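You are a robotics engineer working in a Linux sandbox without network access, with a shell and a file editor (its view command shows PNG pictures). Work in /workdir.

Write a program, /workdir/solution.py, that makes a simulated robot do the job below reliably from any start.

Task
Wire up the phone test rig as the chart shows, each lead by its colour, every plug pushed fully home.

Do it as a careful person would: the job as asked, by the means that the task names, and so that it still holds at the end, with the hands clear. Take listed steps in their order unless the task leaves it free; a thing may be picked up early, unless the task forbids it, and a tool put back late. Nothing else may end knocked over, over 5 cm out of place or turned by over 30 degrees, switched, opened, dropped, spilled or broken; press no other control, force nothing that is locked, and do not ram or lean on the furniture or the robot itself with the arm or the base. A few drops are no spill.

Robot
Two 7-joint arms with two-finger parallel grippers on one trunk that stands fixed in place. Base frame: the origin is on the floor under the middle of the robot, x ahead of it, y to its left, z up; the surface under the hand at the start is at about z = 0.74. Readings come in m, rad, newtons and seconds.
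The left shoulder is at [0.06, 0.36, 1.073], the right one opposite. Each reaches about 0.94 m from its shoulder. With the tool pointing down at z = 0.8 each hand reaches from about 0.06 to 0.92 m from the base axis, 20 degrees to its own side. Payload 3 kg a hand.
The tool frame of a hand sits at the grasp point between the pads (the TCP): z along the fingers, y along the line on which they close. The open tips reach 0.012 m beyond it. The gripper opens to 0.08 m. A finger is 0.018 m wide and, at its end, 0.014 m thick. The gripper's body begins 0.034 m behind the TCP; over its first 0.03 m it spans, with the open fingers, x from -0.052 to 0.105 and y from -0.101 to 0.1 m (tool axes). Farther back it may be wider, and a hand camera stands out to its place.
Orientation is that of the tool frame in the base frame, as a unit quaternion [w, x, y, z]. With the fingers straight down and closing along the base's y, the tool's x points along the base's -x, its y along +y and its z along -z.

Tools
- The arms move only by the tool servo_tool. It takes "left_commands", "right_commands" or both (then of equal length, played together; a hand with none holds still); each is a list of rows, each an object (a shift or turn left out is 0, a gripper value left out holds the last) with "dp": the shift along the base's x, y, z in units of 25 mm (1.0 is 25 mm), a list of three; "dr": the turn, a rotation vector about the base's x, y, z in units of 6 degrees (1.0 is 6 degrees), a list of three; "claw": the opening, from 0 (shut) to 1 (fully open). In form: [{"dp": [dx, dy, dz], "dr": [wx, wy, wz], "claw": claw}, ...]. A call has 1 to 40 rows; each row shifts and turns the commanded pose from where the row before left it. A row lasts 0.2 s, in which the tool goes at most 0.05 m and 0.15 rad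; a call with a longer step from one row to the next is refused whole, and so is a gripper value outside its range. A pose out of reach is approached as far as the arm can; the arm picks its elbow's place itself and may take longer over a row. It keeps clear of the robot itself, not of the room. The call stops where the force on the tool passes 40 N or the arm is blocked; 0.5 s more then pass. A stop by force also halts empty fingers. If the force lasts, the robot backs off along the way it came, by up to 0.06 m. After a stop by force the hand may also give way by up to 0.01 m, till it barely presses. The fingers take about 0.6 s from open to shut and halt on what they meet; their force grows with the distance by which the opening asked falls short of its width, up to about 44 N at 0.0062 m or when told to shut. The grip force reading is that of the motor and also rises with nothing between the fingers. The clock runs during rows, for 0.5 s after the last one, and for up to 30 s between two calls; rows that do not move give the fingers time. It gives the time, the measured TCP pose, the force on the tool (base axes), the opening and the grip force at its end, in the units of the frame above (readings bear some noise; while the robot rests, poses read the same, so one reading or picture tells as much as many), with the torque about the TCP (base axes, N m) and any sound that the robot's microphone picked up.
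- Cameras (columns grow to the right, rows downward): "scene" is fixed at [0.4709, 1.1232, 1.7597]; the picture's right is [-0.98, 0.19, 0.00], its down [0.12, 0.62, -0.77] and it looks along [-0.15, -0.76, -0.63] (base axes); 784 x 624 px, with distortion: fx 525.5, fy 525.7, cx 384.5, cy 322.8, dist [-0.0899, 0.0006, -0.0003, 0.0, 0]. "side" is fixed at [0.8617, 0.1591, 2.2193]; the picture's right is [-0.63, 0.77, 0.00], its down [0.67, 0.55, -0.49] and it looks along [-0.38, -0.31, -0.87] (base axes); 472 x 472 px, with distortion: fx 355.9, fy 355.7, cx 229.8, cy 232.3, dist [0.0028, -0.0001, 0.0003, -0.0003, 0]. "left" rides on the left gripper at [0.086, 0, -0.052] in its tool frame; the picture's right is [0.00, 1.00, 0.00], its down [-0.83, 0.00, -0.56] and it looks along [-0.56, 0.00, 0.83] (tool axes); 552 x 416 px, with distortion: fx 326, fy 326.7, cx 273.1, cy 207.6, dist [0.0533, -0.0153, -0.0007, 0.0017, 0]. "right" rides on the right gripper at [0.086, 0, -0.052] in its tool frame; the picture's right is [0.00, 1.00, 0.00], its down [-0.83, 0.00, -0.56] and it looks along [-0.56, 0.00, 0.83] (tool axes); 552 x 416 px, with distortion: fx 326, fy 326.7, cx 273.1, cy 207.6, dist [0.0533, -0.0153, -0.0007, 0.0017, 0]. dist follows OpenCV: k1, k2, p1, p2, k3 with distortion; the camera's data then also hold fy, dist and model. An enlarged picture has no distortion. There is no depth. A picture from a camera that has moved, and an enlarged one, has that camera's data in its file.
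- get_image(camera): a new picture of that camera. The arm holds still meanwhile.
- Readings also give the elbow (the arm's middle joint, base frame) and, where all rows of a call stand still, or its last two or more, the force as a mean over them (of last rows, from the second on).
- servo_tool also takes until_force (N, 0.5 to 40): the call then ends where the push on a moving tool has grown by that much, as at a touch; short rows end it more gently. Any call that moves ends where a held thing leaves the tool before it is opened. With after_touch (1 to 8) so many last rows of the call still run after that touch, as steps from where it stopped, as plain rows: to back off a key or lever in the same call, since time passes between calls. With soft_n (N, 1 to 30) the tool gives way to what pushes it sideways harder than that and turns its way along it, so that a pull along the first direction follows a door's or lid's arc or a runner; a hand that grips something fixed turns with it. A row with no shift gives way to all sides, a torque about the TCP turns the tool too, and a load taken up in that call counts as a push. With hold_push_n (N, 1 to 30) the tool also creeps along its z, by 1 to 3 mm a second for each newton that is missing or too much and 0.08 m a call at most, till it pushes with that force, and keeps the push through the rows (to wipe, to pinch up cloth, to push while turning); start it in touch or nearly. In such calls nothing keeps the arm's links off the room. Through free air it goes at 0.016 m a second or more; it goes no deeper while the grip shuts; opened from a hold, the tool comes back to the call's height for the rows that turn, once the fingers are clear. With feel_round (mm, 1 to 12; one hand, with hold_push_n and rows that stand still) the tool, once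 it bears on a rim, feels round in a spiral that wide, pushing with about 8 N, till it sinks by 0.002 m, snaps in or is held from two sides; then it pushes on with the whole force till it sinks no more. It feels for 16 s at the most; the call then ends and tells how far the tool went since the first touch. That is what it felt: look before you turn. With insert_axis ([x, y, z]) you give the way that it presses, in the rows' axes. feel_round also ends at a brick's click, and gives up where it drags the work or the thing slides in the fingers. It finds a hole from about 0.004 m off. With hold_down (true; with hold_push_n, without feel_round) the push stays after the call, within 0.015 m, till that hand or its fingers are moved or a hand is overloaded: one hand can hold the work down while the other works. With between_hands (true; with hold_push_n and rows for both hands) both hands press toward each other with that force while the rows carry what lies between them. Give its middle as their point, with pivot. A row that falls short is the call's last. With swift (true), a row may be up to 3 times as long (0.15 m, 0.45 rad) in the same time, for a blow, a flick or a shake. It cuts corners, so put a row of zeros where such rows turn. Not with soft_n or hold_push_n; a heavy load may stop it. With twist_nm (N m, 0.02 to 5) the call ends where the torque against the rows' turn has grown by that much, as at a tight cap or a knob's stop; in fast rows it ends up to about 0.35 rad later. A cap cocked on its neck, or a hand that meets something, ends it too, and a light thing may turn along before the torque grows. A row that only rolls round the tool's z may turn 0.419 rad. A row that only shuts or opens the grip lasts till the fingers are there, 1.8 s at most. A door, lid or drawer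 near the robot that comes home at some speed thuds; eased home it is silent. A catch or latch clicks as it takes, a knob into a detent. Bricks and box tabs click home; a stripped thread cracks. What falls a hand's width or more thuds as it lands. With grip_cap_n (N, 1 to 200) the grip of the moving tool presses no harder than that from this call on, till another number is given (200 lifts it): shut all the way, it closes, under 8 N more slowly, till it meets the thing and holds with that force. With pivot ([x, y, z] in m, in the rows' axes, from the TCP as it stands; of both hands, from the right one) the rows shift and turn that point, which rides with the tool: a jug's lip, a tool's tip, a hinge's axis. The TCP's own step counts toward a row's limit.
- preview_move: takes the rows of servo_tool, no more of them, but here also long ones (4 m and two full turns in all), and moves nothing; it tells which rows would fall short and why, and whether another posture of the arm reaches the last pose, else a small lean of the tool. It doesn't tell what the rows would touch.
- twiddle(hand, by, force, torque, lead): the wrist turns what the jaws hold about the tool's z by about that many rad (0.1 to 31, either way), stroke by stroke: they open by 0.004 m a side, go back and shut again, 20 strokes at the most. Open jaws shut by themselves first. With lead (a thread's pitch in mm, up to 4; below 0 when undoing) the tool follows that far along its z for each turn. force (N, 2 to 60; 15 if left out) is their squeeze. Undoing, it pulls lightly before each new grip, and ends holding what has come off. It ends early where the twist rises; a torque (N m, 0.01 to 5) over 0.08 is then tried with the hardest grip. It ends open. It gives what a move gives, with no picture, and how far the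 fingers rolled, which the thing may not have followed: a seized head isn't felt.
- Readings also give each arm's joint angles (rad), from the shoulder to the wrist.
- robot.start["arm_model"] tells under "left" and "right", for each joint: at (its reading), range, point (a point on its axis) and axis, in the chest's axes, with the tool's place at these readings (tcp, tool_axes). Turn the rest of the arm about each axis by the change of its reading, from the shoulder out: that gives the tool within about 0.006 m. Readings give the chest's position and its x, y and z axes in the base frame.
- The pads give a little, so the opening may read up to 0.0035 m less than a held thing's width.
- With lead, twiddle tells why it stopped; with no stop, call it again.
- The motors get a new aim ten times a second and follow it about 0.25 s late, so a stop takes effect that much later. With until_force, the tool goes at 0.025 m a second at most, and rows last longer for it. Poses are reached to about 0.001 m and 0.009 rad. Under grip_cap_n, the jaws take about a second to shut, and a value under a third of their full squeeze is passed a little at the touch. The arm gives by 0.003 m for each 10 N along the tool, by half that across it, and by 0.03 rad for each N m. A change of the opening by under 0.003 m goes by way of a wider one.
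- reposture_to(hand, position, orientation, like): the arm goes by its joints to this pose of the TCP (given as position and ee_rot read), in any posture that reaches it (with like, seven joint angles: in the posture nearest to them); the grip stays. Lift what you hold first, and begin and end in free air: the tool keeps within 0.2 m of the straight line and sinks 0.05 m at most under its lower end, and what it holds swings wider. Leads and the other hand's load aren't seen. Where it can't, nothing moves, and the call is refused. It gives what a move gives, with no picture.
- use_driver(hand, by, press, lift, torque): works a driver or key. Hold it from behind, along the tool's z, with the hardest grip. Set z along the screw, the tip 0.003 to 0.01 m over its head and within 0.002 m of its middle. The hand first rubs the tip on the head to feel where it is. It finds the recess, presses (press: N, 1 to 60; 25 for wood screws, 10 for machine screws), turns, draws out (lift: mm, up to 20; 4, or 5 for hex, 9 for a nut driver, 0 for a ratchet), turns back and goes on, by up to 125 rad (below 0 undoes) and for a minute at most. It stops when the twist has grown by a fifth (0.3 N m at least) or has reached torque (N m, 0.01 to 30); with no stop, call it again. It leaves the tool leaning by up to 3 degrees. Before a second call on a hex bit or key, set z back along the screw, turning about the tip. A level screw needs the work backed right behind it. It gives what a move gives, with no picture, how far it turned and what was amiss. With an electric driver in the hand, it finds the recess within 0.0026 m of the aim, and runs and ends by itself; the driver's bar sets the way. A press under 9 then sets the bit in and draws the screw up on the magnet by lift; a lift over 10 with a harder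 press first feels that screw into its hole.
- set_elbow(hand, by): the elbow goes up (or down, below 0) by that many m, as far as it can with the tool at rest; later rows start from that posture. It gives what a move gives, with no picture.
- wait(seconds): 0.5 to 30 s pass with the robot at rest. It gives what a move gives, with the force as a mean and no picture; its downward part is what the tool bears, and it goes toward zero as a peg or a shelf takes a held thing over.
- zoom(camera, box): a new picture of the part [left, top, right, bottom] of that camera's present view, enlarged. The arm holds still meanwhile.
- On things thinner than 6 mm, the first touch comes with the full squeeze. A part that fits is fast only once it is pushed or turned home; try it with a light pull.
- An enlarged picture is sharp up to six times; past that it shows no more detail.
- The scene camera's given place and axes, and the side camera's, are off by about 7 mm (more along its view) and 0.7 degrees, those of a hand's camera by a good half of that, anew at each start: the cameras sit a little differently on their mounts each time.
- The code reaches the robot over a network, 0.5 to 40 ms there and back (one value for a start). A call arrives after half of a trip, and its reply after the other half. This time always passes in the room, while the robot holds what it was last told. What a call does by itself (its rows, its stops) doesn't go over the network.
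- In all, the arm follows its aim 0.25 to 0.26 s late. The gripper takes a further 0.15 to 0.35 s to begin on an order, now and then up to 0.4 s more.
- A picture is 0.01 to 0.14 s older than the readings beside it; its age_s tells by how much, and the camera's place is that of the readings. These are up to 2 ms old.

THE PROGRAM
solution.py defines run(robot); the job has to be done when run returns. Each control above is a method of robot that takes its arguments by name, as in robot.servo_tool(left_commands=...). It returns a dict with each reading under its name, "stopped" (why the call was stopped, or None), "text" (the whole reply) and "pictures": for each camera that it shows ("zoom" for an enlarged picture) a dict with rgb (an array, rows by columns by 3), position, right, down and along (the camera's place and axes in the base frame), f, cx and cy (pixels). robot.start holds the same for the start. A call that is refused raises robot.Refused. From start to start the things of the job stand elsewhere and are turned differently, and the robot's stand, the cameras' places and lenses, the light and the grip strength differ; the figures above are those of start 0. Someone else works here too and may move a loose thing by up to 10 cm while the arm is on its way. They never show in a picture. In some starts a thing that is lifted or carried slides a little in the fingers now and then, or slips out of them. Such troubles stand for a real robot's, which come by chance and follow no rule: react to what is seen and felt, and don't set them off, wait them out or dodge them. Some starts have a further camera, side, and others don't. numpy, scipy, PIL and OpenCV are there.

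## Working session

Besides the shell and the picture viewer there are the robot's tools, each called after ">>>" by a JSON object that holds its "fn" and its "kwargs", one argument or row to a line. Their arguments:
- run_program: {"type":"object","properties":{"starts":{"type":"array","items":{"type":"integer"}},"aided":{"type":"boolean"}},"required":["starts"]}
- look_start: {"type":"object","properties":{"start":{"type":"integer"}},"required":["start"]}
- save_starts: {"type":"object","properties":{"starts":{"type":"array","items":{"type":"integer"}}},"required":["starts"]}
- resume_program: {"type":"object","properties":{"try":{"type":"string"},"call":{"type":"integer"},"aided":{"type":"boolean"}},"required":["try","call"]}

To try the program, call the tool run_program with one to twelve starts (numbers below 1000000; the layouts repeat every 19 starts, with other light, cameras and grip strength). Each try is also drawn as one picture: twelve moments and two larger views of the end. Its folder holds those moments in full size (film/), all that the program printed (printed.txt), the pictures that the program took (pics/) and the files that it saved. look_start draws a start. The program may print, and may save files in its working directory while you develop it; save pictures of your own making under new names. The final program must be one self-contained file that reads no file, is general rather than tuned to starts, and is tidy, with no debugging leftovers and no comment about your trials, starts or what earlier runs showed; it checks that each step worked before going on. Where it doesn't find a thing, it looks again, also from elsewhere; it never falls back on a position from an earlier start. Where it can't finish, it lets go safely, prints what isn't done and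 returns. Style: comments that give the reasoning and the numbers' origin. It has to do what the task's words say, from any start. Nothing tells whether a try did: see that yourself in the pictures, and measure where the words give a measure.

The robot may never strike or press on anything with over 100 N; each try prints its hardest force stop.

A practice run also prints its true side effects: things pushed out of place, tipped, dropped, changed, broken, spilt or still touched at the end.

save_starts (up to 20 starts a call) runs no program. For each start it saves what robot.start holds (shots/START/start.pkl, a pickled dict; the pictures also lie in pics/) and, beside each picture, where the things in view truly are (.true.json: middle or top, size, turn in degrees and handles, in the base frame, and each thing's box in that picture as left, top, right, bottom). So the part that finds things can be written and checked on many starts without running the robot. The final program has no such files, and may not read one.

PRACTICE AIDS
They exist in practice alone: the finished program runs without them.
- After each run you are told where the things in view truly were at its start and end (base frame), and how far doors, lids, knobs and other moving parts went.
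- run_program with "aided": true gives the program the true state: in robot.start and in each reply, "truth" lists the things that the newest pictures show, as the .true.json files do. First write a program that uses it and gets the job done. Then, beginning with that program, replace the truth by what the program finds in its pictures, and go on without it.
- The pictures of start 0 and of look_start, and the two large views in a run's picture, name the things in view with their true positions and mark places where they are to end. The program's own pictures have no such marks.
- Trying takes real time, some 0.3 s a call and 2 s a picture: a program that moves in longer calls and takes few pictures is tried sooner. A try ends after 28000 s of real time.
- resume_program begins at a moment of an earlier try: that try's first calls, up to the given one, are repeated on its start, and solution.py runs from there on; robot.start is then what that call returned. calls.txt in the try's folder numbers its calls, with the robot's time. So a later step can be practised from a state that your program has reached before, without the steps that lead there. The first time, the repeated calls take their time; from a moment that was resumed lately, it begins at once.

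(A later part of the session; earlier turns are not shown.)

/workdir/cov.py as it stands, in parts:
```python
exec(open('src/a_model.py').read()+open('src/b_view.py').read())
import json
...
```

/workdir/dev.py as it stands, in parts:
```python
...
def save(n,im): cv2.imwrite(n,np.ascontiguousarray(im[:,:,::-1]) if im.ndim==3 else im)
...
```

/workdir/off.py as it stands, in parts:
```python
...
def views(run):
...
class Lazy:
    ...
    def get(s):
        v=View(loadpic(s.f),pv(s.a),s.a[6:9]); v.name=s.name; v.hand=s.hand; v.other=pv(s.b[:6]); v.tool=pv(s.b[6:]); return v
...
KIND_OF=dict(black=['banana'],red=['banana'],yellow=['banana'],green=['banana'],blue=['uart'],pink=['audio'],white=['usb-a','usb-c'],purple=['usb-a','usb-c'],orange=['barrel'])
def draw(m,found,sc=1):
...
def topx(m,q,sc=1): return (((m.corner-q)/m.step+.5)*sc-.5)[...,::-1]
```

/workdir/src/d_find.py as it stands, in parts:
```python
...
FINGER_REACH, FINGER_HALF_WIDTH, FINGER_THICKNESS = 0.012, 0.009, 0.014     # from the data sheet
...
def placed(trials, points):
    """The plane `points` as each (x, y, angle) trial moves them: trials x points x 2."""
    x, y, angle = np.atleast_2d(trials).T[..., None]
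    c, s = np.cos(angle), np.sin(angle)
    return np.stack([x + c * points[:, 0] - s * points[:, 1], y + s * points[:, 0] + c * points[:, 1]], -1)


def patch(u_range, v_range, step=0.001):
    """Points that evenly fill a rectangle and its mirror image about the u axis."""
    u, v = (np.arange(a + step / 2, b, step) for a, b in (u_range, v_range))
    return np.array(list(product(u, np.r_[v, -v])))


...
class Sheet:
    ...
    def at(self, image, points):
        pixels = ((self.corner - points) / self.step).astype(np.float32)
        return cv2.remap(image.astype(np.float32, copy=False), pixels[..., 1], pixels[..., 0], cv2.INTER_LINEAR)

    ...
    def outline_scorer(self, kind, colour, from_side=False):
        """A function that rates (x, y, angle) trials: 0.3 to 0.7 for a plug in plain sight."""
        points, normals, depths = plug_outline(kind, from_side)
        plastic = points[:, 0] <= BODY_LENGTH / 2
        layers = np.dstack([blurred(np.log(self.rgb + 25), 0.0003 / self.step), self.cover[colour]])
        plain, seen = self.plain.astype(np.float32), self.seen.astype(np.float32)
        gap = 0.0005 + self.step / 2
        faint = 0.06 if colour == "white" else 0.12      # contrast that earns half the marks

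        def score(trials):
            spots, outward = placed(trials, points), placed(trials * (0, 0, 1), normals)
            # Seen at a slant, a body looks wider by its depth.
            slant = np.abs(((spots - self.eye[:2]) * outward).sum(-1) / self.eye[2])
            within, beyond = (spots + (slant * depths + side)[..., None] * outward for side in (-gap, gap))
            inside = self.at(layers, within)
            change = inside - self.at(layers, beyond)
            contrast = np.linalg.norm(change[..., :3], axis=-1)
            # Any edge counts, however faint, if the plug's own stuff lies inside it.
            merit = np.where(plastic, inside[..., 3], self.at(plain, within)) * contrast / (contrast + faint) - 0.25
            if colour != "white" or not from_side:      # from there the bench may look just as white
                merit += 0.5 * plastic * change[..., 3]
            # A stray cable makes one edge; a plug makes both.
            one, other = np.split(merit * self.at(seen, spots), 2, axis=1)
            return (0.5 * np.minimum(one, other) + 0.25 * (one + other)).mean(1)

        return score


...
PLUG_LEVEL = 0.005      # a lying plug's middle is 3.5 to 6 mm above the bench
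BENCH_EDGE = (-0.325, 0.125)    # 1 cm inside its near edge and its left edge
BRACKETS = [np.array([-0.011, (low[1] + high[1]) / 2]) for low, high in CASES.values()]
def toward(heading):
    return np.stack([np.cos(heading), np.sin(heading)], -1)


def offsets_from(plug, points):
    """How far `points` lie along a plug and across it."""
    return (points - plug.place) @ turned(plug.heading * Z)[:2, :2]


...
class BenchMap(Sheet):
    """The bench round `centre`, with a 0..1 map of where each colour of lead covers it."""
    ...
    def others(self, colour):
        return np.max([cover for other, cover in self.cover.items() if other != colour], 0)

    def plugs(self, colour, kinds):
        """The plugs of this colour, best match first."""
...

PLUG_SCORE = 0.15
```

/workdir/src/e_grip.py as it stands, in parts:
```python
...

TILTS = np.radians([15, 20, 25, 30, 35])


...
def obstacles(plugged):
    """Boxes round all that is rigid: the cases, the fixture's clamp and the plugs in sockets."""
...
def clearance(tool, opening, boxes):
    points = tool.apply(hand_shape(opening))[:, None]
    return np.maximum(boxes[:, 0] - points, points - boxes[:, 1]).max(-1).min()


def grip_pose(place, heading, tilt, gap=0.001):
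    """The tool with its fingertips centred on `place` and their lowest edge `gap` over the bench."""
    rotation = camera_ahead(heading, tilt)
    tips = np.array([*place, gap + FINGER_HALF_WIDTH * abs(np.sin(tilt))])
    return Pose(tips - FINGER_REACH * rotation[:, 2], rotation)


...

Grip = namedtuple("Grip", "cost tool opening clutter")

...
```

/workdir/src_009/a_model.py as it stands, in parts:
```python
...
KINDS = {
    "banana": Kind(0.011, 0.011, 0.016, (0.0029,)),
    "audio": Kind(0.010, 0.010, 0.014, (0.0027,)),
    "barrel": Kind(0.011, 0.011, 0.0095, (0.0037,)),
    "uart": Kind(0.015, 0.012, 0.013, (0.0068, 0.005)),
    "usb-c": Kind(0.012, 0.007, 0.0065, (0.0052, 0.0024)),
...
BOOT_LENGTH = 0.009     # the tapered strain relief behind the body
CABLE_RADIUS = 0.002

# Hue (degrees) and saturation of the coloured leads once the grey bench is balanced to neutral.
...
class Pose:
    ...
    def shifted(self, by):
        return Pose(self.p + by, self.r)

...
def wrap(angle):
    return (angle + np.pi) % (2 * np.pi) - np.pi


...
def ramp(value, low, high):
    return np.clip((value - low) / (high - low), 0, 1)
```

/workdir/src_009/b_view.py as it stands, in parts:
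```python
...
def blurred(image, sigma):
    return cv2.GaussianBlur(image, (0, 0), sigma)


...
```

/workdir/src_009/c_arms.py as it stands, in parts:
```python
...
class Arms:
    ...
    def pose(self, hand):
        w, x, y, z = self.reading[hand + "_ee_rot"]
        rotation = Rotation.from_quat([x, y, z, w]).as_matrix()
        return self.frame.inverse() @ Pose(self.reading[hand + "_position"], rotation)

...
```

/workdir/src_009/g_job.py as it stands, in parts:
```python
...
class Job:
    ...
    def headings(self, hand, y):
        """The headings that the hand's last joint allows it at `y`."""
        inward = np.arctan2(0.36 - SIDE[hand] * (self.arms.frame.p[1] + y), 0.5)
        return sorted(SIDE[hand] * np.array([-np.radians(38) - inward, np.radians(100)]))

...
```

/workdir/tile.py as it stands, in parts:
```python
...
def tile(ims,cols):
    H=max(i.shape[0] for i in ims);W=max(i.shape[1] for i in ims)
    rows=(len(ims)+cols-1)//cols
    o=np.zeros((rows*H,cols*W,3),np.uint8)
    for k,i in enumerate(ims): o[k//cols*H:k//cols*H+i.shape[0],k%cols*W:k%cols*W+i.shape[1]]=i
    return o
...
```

View /workdir/v/a.png

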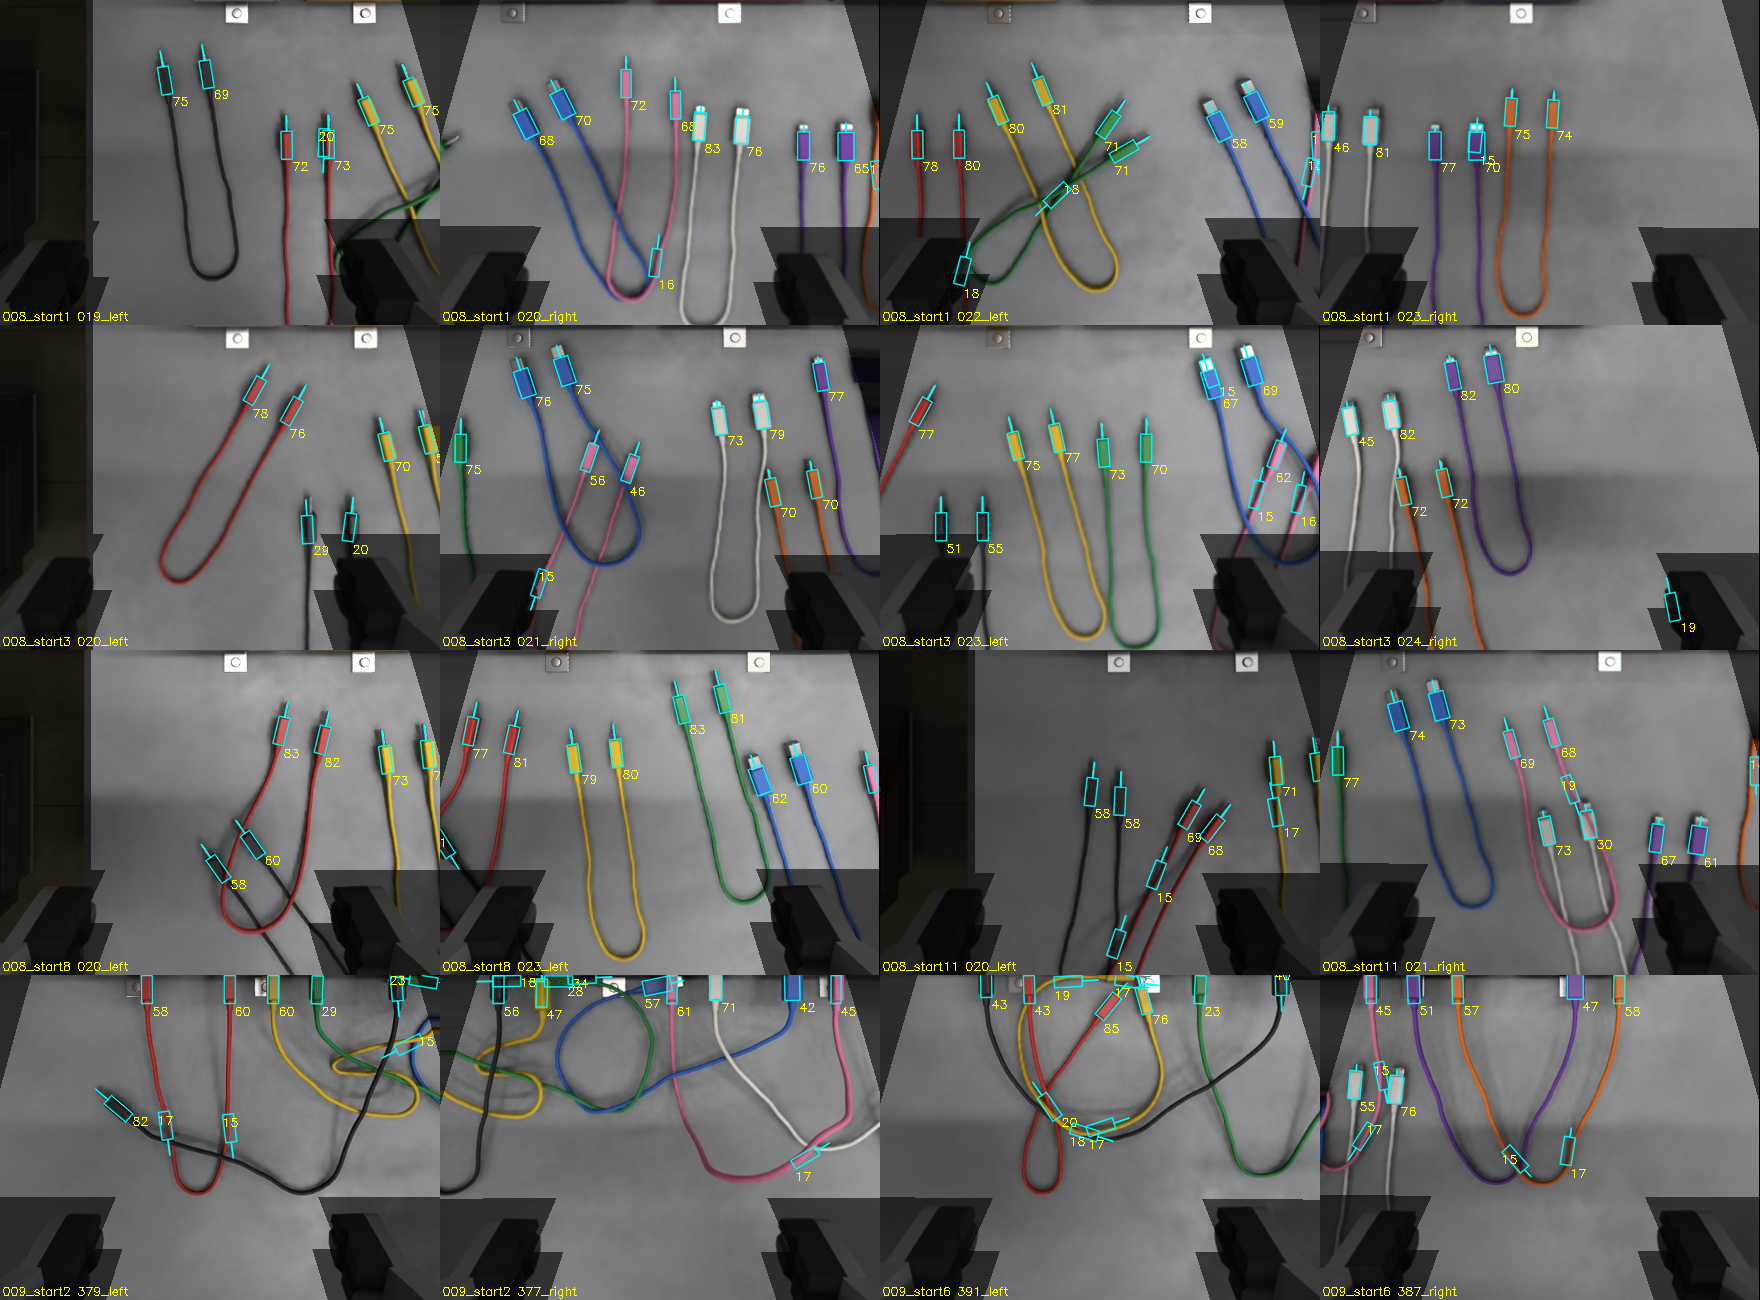

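```bash
cd /workdir && python3 - <<'E'
s=open('src/d_find.py').read()
s=s.replace("\n\nPLUG_SCORE = 0.1\n","").replace("\n\nPLUG_SCORE = 0.15\n","")
s=s.replace("BENCH_EDGE = (","PLUG_SCORE = 0.25       # a half-covered plug scores about 0.3, a piece of cable under 0.2\nTRACE_STEP = 0.006\nBENCH_EDGE = (")
s=s.replace("0.3 to 0.7 for a plug in plain sight","about 0.8 for a plug in plain sight")
s=s.rstrip('\n')+'''

    def cable(self, colour, plug, length):
        """Follow a lead from the middle of `plug` backward: rows of (x, y, direction)."""
        # Its own colour draws the search on; where another lead lies over it, it may go on unseen.
        worth = blurred(np.maximum(self.cover[colour], 0.35 * self.others(colour)), 0.001 / self.step) - 0.4
        away = plug.heading + np.pi
        paths = np.array([[[*(plug.place + i * TRACE_STEP * toward(away)), away] for i in range(4)]])
        totals, best = np.zeros(1), (0, paths[0])
        bends = np.linspace(-0.45, 0.45, 9)     # the cable does not bend tighter than 13 mm
        for _ in range(int(length / TRACE_STEP) - 3):
            last = paths[:, -1:]
            directions = last[..., 2] + bends
            halfway, ends = (last[..., :2] + share * TRACE_STEP * toward(directions) for share in (0.5, 1))
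            gains = (totals[:, None] + self.at(worth, halfway) + self.at(worth, ends) - 2 * bends ** 2).ravel()
            steps = np.dstack([ends, directions]).reshape(-1, 3)
            order = np.argsort(-gains)
            _, distinct = np.unique(np.round(steps[order] / (0.002, 0.002, 0.2)), axis=0, return_index=True)
            keep = order[np.sort(distinct)[:150]]
            paths, totals = np.concatenate([paths[keep // len(bends)], steps[keep, None]], 1), gains[keep]
            best = max(best, (totals[0], paths[0]), key=lambda entry: entry[0])
        return best[1]

    def clutter(self, colour, plug, cable):
        """All that is in the way of taking `plug`; other plugs weigh four times as much as cables."""
        itself = (np.abs(offsets_from(plug, self.points) - (0.004, 0)) < (0.028, KINDS[plug.kind].width / 2 + 0.0025)).all(-1)
        line = np.zeros(itself.shape, np.uint8)
        pixels = ((self.corner - cable[:, :2]) / self.step)[:, ::-1].round().astype(np.int32)
        cv2.polylines(line, [pixels], False, 1, int(0.009 / self.step))
        # The plug's own shadow passes for black and its metal tip for white.
        doubtful = {colour, "black", "white"}
        things = np.max([cover * ~(itself | (line > 0)) if other in doubtful else cover
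                         for other, cover in self.cover.items()], 0)
        return things * (1 + 3 * ramp(blurred(things, 0.003 / self.step), 0.62, 0.75))
'''
open('src/d_find.py','w').write(s)

s=open('src/e_grip.py').read()
s=s.replace("TILTS = np.radians([15, 20, 25, 30, 35])\n","")
s=s[:s.index('Grip = namedtuple')]+'''def fitting_pose(place, heading, opening, boxes, tilts):
    """The grip pose at the first of these tilts (degrees) with room to come down to it, or None."""
    for tilt in np.radians(tilts):
        tool = grip_pose(place, heading, tilt)
        if all(clearance(tool.shifted(rise * Z), opening, boxes) > 0.0025 for rise in (0, 0.015, 0.03)):
            return tool
    return None


def crowding(bench, clutter, spots, opening, margin=0.0):
    """How much is in the way of the fingers at these (x, y, heading) spots.

    A cable that comes between the fingers is caught there and counts about 10; one under a
    finger's outer edge slips aside and counts about 1.
    """
    reach = opening / 2 + FINGER_THICKNESS + 0.001
    points = patch((-0.011 - margin, 0.011 + margin), (0, reach + margin), 0.001 + margin / 10)
    weights = np.interp(np.abs(points[:, 1]), (opening / 2 + margin, reach + margin), (1, 0.05))
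    return bench.at(clutter, placed(spots, points)) @ weights / len(points) * 130


Grip = namedtuple("Grip", "cost tool opening")


def plan_grip(plug, bench, clutter, boxes, headings):
    """The best way to take a plug by its body with the hand turned within `headings`, or None."""
    options = []
    for skew, back, room in product(np.radians([0, 10, -10, 20, -20, 32, -32]),
                                    (0.002, -0.002, 0.006, 0.010), (0.0045, 0.0025)):
        heading, place = plug.heading + skew, plug.place - back * toward(plug.heading)
        if headings[0] <= heading <= headings[1]:
            # The closing pads turn a skewed plug straight, if they have room for its corners.
            opening = KINDS[plug.kind].width + 2 * room + 0.02 * abs(np.sin(skew))
            cost = (crowding(bench, clutter, [*place, heading], opening)[0]
                    + 4 * abs(skew) + 150 * abs(back - 0.002) + 250 * (0.0045 - room))
            options.append((cost, place, heading, opening))
    for cost, place, heading, opening in sorted(options, key=lambda option: option[0]):
        # A tilt of 20 degrees carries the camera over the tallest case with some to spare.
        if tool := fitting_pose(place, heading, opening, boxes, (20, 28, 35)):
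            return Grip(cost, tool, opening)
    return None


PINCH_OPENING = 0.013
Pull = namedtuple("Pull", "cost start end")


def plan_pull(cable, bench, clutter, boxes, headings, anchor, dice):
    """Where to pinch a cable, and where to draw it to, so that its plug trails into the clear.

    `anchor` is where the lead's other end is plugged in, if it is.
    """
    options = []
    for i in range(6, min(len(cable), 30)):         # from just behind the boot to 18 cm from the plug
        place, away = cable[i, :2], cable[i - 1:i + 2, 2].mean()
        heading, skew = min(((np.clip(h, *headings), abs(np.clip(h, *headings) - h))
                             for h in (wrap(away), wrap(away + np.pi))), key=lambda pair: pair[1])
        start = fitting_pose(place, heading, PINCH_OPENING, boxes, (0, 15, 25, 35))
        if start is None or skew > 0.4:
            continue
        pinch_cost = crowding(bench, clutter, [*place, heading], PINCH_OPENING)[0] + 4 * skew + 0.12 * i
        for bend, steps in product(np.radians(np.arange(-80, 81, 20)), range(5, 24, 2)):
            direction = toward(away + bend)
            end = place + steps * TRACE_STEP * direction
            # The plug follows its cable like a train, and then the hand.
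            spot = cable[steps] if steps < i else np.r_[place + (steps - i) * TRACE_STEP * direction, away + bend]
            facing = wrap(spot[2] + np.pi)
            if not (BENCH_EDGE[0] + 0.02 < end[0] < -0.07 and end[1] < BENCH_EDGE[1] - 0.03):
                continue
            if anchor is not None and np.linalg.norm(end - anchor[:2]) > CABLE_LENGTH - i * TRACE_STEP:
                continue
            room = -spot[0] - 0.06 - 0.05 * abs(np.sin(facing))       # for the hand before the cases
            cost = (pinch_cost + crowding(bench, clutter, [*spot[:2], facing], 0.02, 0.008)[0] + 1.5 * abs(bend)
                    + 0.08 * steps + 2 * facing ** 2 + 300 * max(0, -room) + dice())
            options.append((cost, start, end, np.clip(heading + bend, *headings)))
    for cost, start, end, heading in sorted(options, key=lambda option: option[0]):
        if finish := fitting_pose(end, heading, PINCH_OPENING, boxes, (0, 15, 25, 35)):
            return Pull(cost, start, finish)
    return None
'''
open('src/e_grip.py','w').write(s)
s=open('src/a_model.py').read()
s=s.replace("CABLE_RADIUS = 0.002\n","CABLE_LENGTH = 0.40\n")
open('src/a_model.py','w').write(s)
E
cat > t10.py <<'E'
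from off import *
import time
ims=[];t0=time.time()
for spec in sys.argv[1:]:
  run,idx,c,*n=spec.split(':')
  vs=[l for l in views(run) if l.tag.startswith('over') or l.tag=='']
  l=[l for l in vs if l.name.startswith(idx)][0]
  v=l.get()
  m=BenchMap(v,v.tool,0.08,(-0.15,v.pose.p[1]),0.22,0.001)
  f=[p for p in m.plugs(c,KIND_OF[c]) if p.place[0]<-0.02 or abs(p.heading)>.3][:2]
  im=draw(m,f)
  for p in f[:1] if not n else [f[int(n[0])]]:
    cab=m.cable(c,p,0.42); cl=m.clutter(c,p,cab[:30])
    for q in topx(m,cab[:,:2]): cv2.circle(im,tuple(int(x) for x in q),1,(255,255,255),-1)
    H=(-0.8,1.7) if l.hand=='left' else (-1.7,0.8)
    g=plan_grip(p,m,cl,obstacles([]),H)
    pl=plan_pull(cab,m,cl,obstacles([]),H,None,lambda:0)
    if pl:
        a,b=[tuple(int(x) for x in topx(m,t.p[:2])) for t in pl[1:]]
        cv2.arrowedLine(im,a,b,(255,0,255),1)
    cv2.putText(im,'%s %s %s grip %s pull %s'%(run,v.name[:3],c,g and round(g.cost,1),pl and round(pl.cost,1)),(2,320),0,.4,(255,255,0),1)
  ims.append(im)
print((time.time()-t0)/len(ims))
save('v/a.png',tile(ims,4))
E
for r in 2 6 10 9 5 0; do echo "$r: $(grep -B1 '^FOUND' runs/009_start$r/log.txt | grep -v '^--' | awk '{printf "%s ", substr($2,1,3)}')"; done
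```

```text
2: 024 red 040 red 059 yel 076 yel 093 gre 111 gre 113 gre 115 bla 131 bla 151 bla 169 ora 187 ora 206 pur 222 pur 240 pin 256 pin 274 blu 290 blu 295 blu 300 whi 316 whi 
6: 024 red 041 red 053 red 066 yel 079 yel 089 gre 111 gre 127 bla 147 bla 166 ora 185 ora 207 pur 227 pur 244 pin 262 pin 282 blu 300 blu 318 whi 330 whi 
10: 024 red 042 red 063 yel 083 yel 105 gre 121 gre 141 bla 162 bla 182 ora 203 ora 223 pur 240 pur 258 pin 280 pin 299 blu 321 blu 340 blu 353 whi 372 whi 377 whi 
9: 024 red 047 red 064 red 082 yel 099 yel 116 gre 137 gre 155 gre 172 bla 190 bla 209 ora 225 ora 244 pur 266 pur 284 pur 304 pin 320 pin 337 blu 348 blu 361 whi 371 whi 387 whi 
5: 024 red 041 red 060 yel 076 yel 092 gre 108 gre 124 bla 144 bla 162 ora 180 ora 198 pur 214 pur 231 pin 247 pin 264 blu 275 blu 293 blu 310 whi 326 whi 328 whi 
0: 024 red 043 red 062 yel 082 yel 101 yel 120 gre 137 gre 157 bla 177 bla 196 bla 218 ora 237 ora 258 pur 275 pur 292 pin 311 pin 329 blu 347 blu 364 whi 386 whi 
```

```bash
cd /workdir && python3 t10.py 009_start2:290:blue 009_start2:316:white 009_start2:169:black 009_start2:206:purple 009_start6:053:red 009_start6:079:yellow 009_start10:299:blue 009_start10:372:white 009_start9:337:blue 009_start9:387:white 009_start9:244:purple 009_start0:137:green 009_start0:157:black 008_start3:021:pink:1 008_start11:021:white:1 008_start1:022:green
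```

```text
Traceback (most recent call last):
  File "/workdir/t10.py", line 7, in <module>
    l=[l for l in vs if l.name.startswith(idx)][0]
      ~~~~~~~~~~~~~~~~~~~~~~~~~~~~~~~~~~~~~~~~~^^^
IndexError: list index out of range
```

View /workdir/v/a.png

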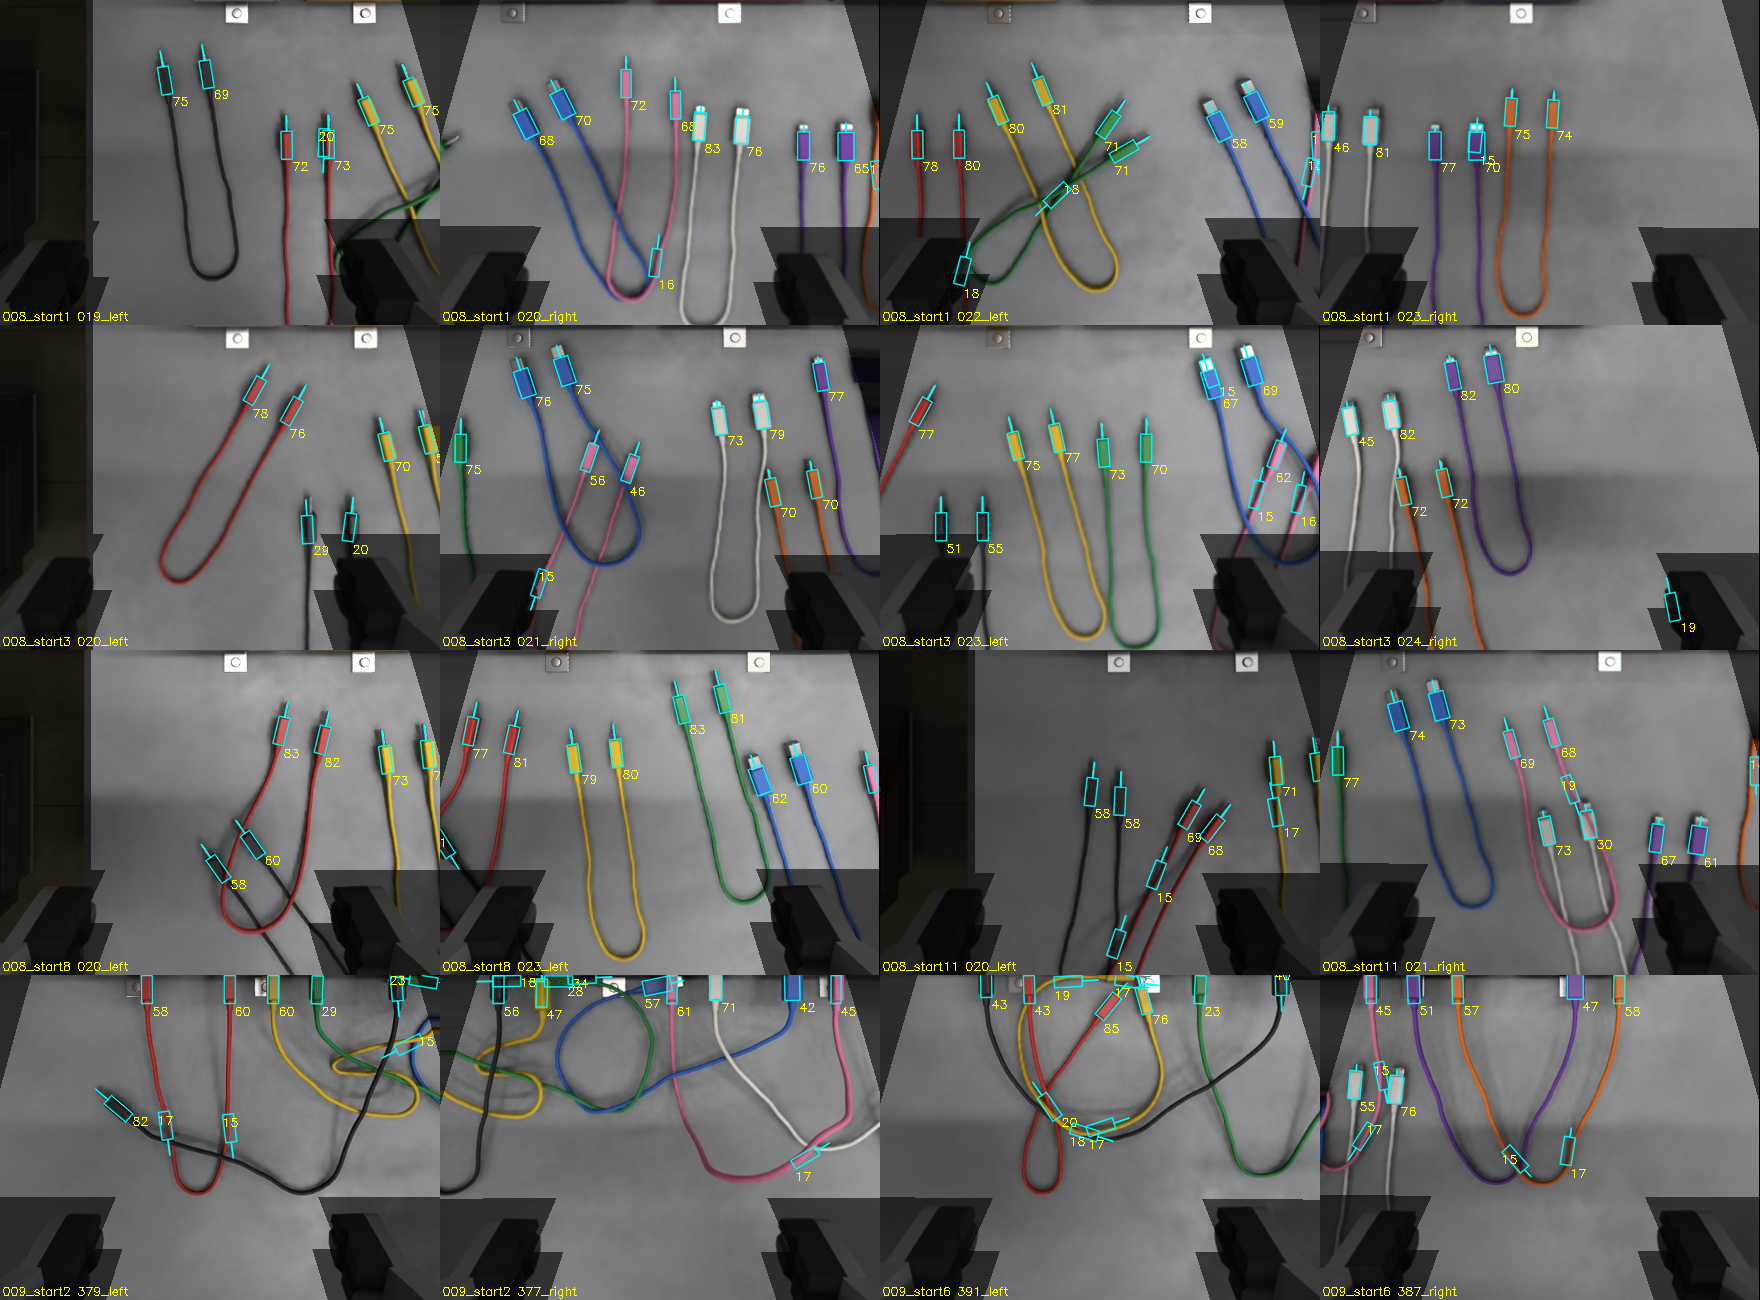

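```bash
cd /workdir && rm v/a.png; sed -i 's/if l.name.startswith(idx)\]/if (l.name if run.startswith("008") else l.l.split()[1]).startswith(idx)]/' t10.py && python3 t10.py 009_start2:290:blue 009_start2:316:white 009_start2:169:black 009_start2:206:purple 009_start6:053:red 009_start6:079:yellow 009_start10:299:blue 009_start10:372:white 009_start9:337:blue 009_start9:387:white 009_start9:244:purple 009_start0:137:green 009_start0:157:black 008_start3:021:pink:1 008_start11:021:white:1 008_start1:022:green
```

```text
3.775832623243332
```

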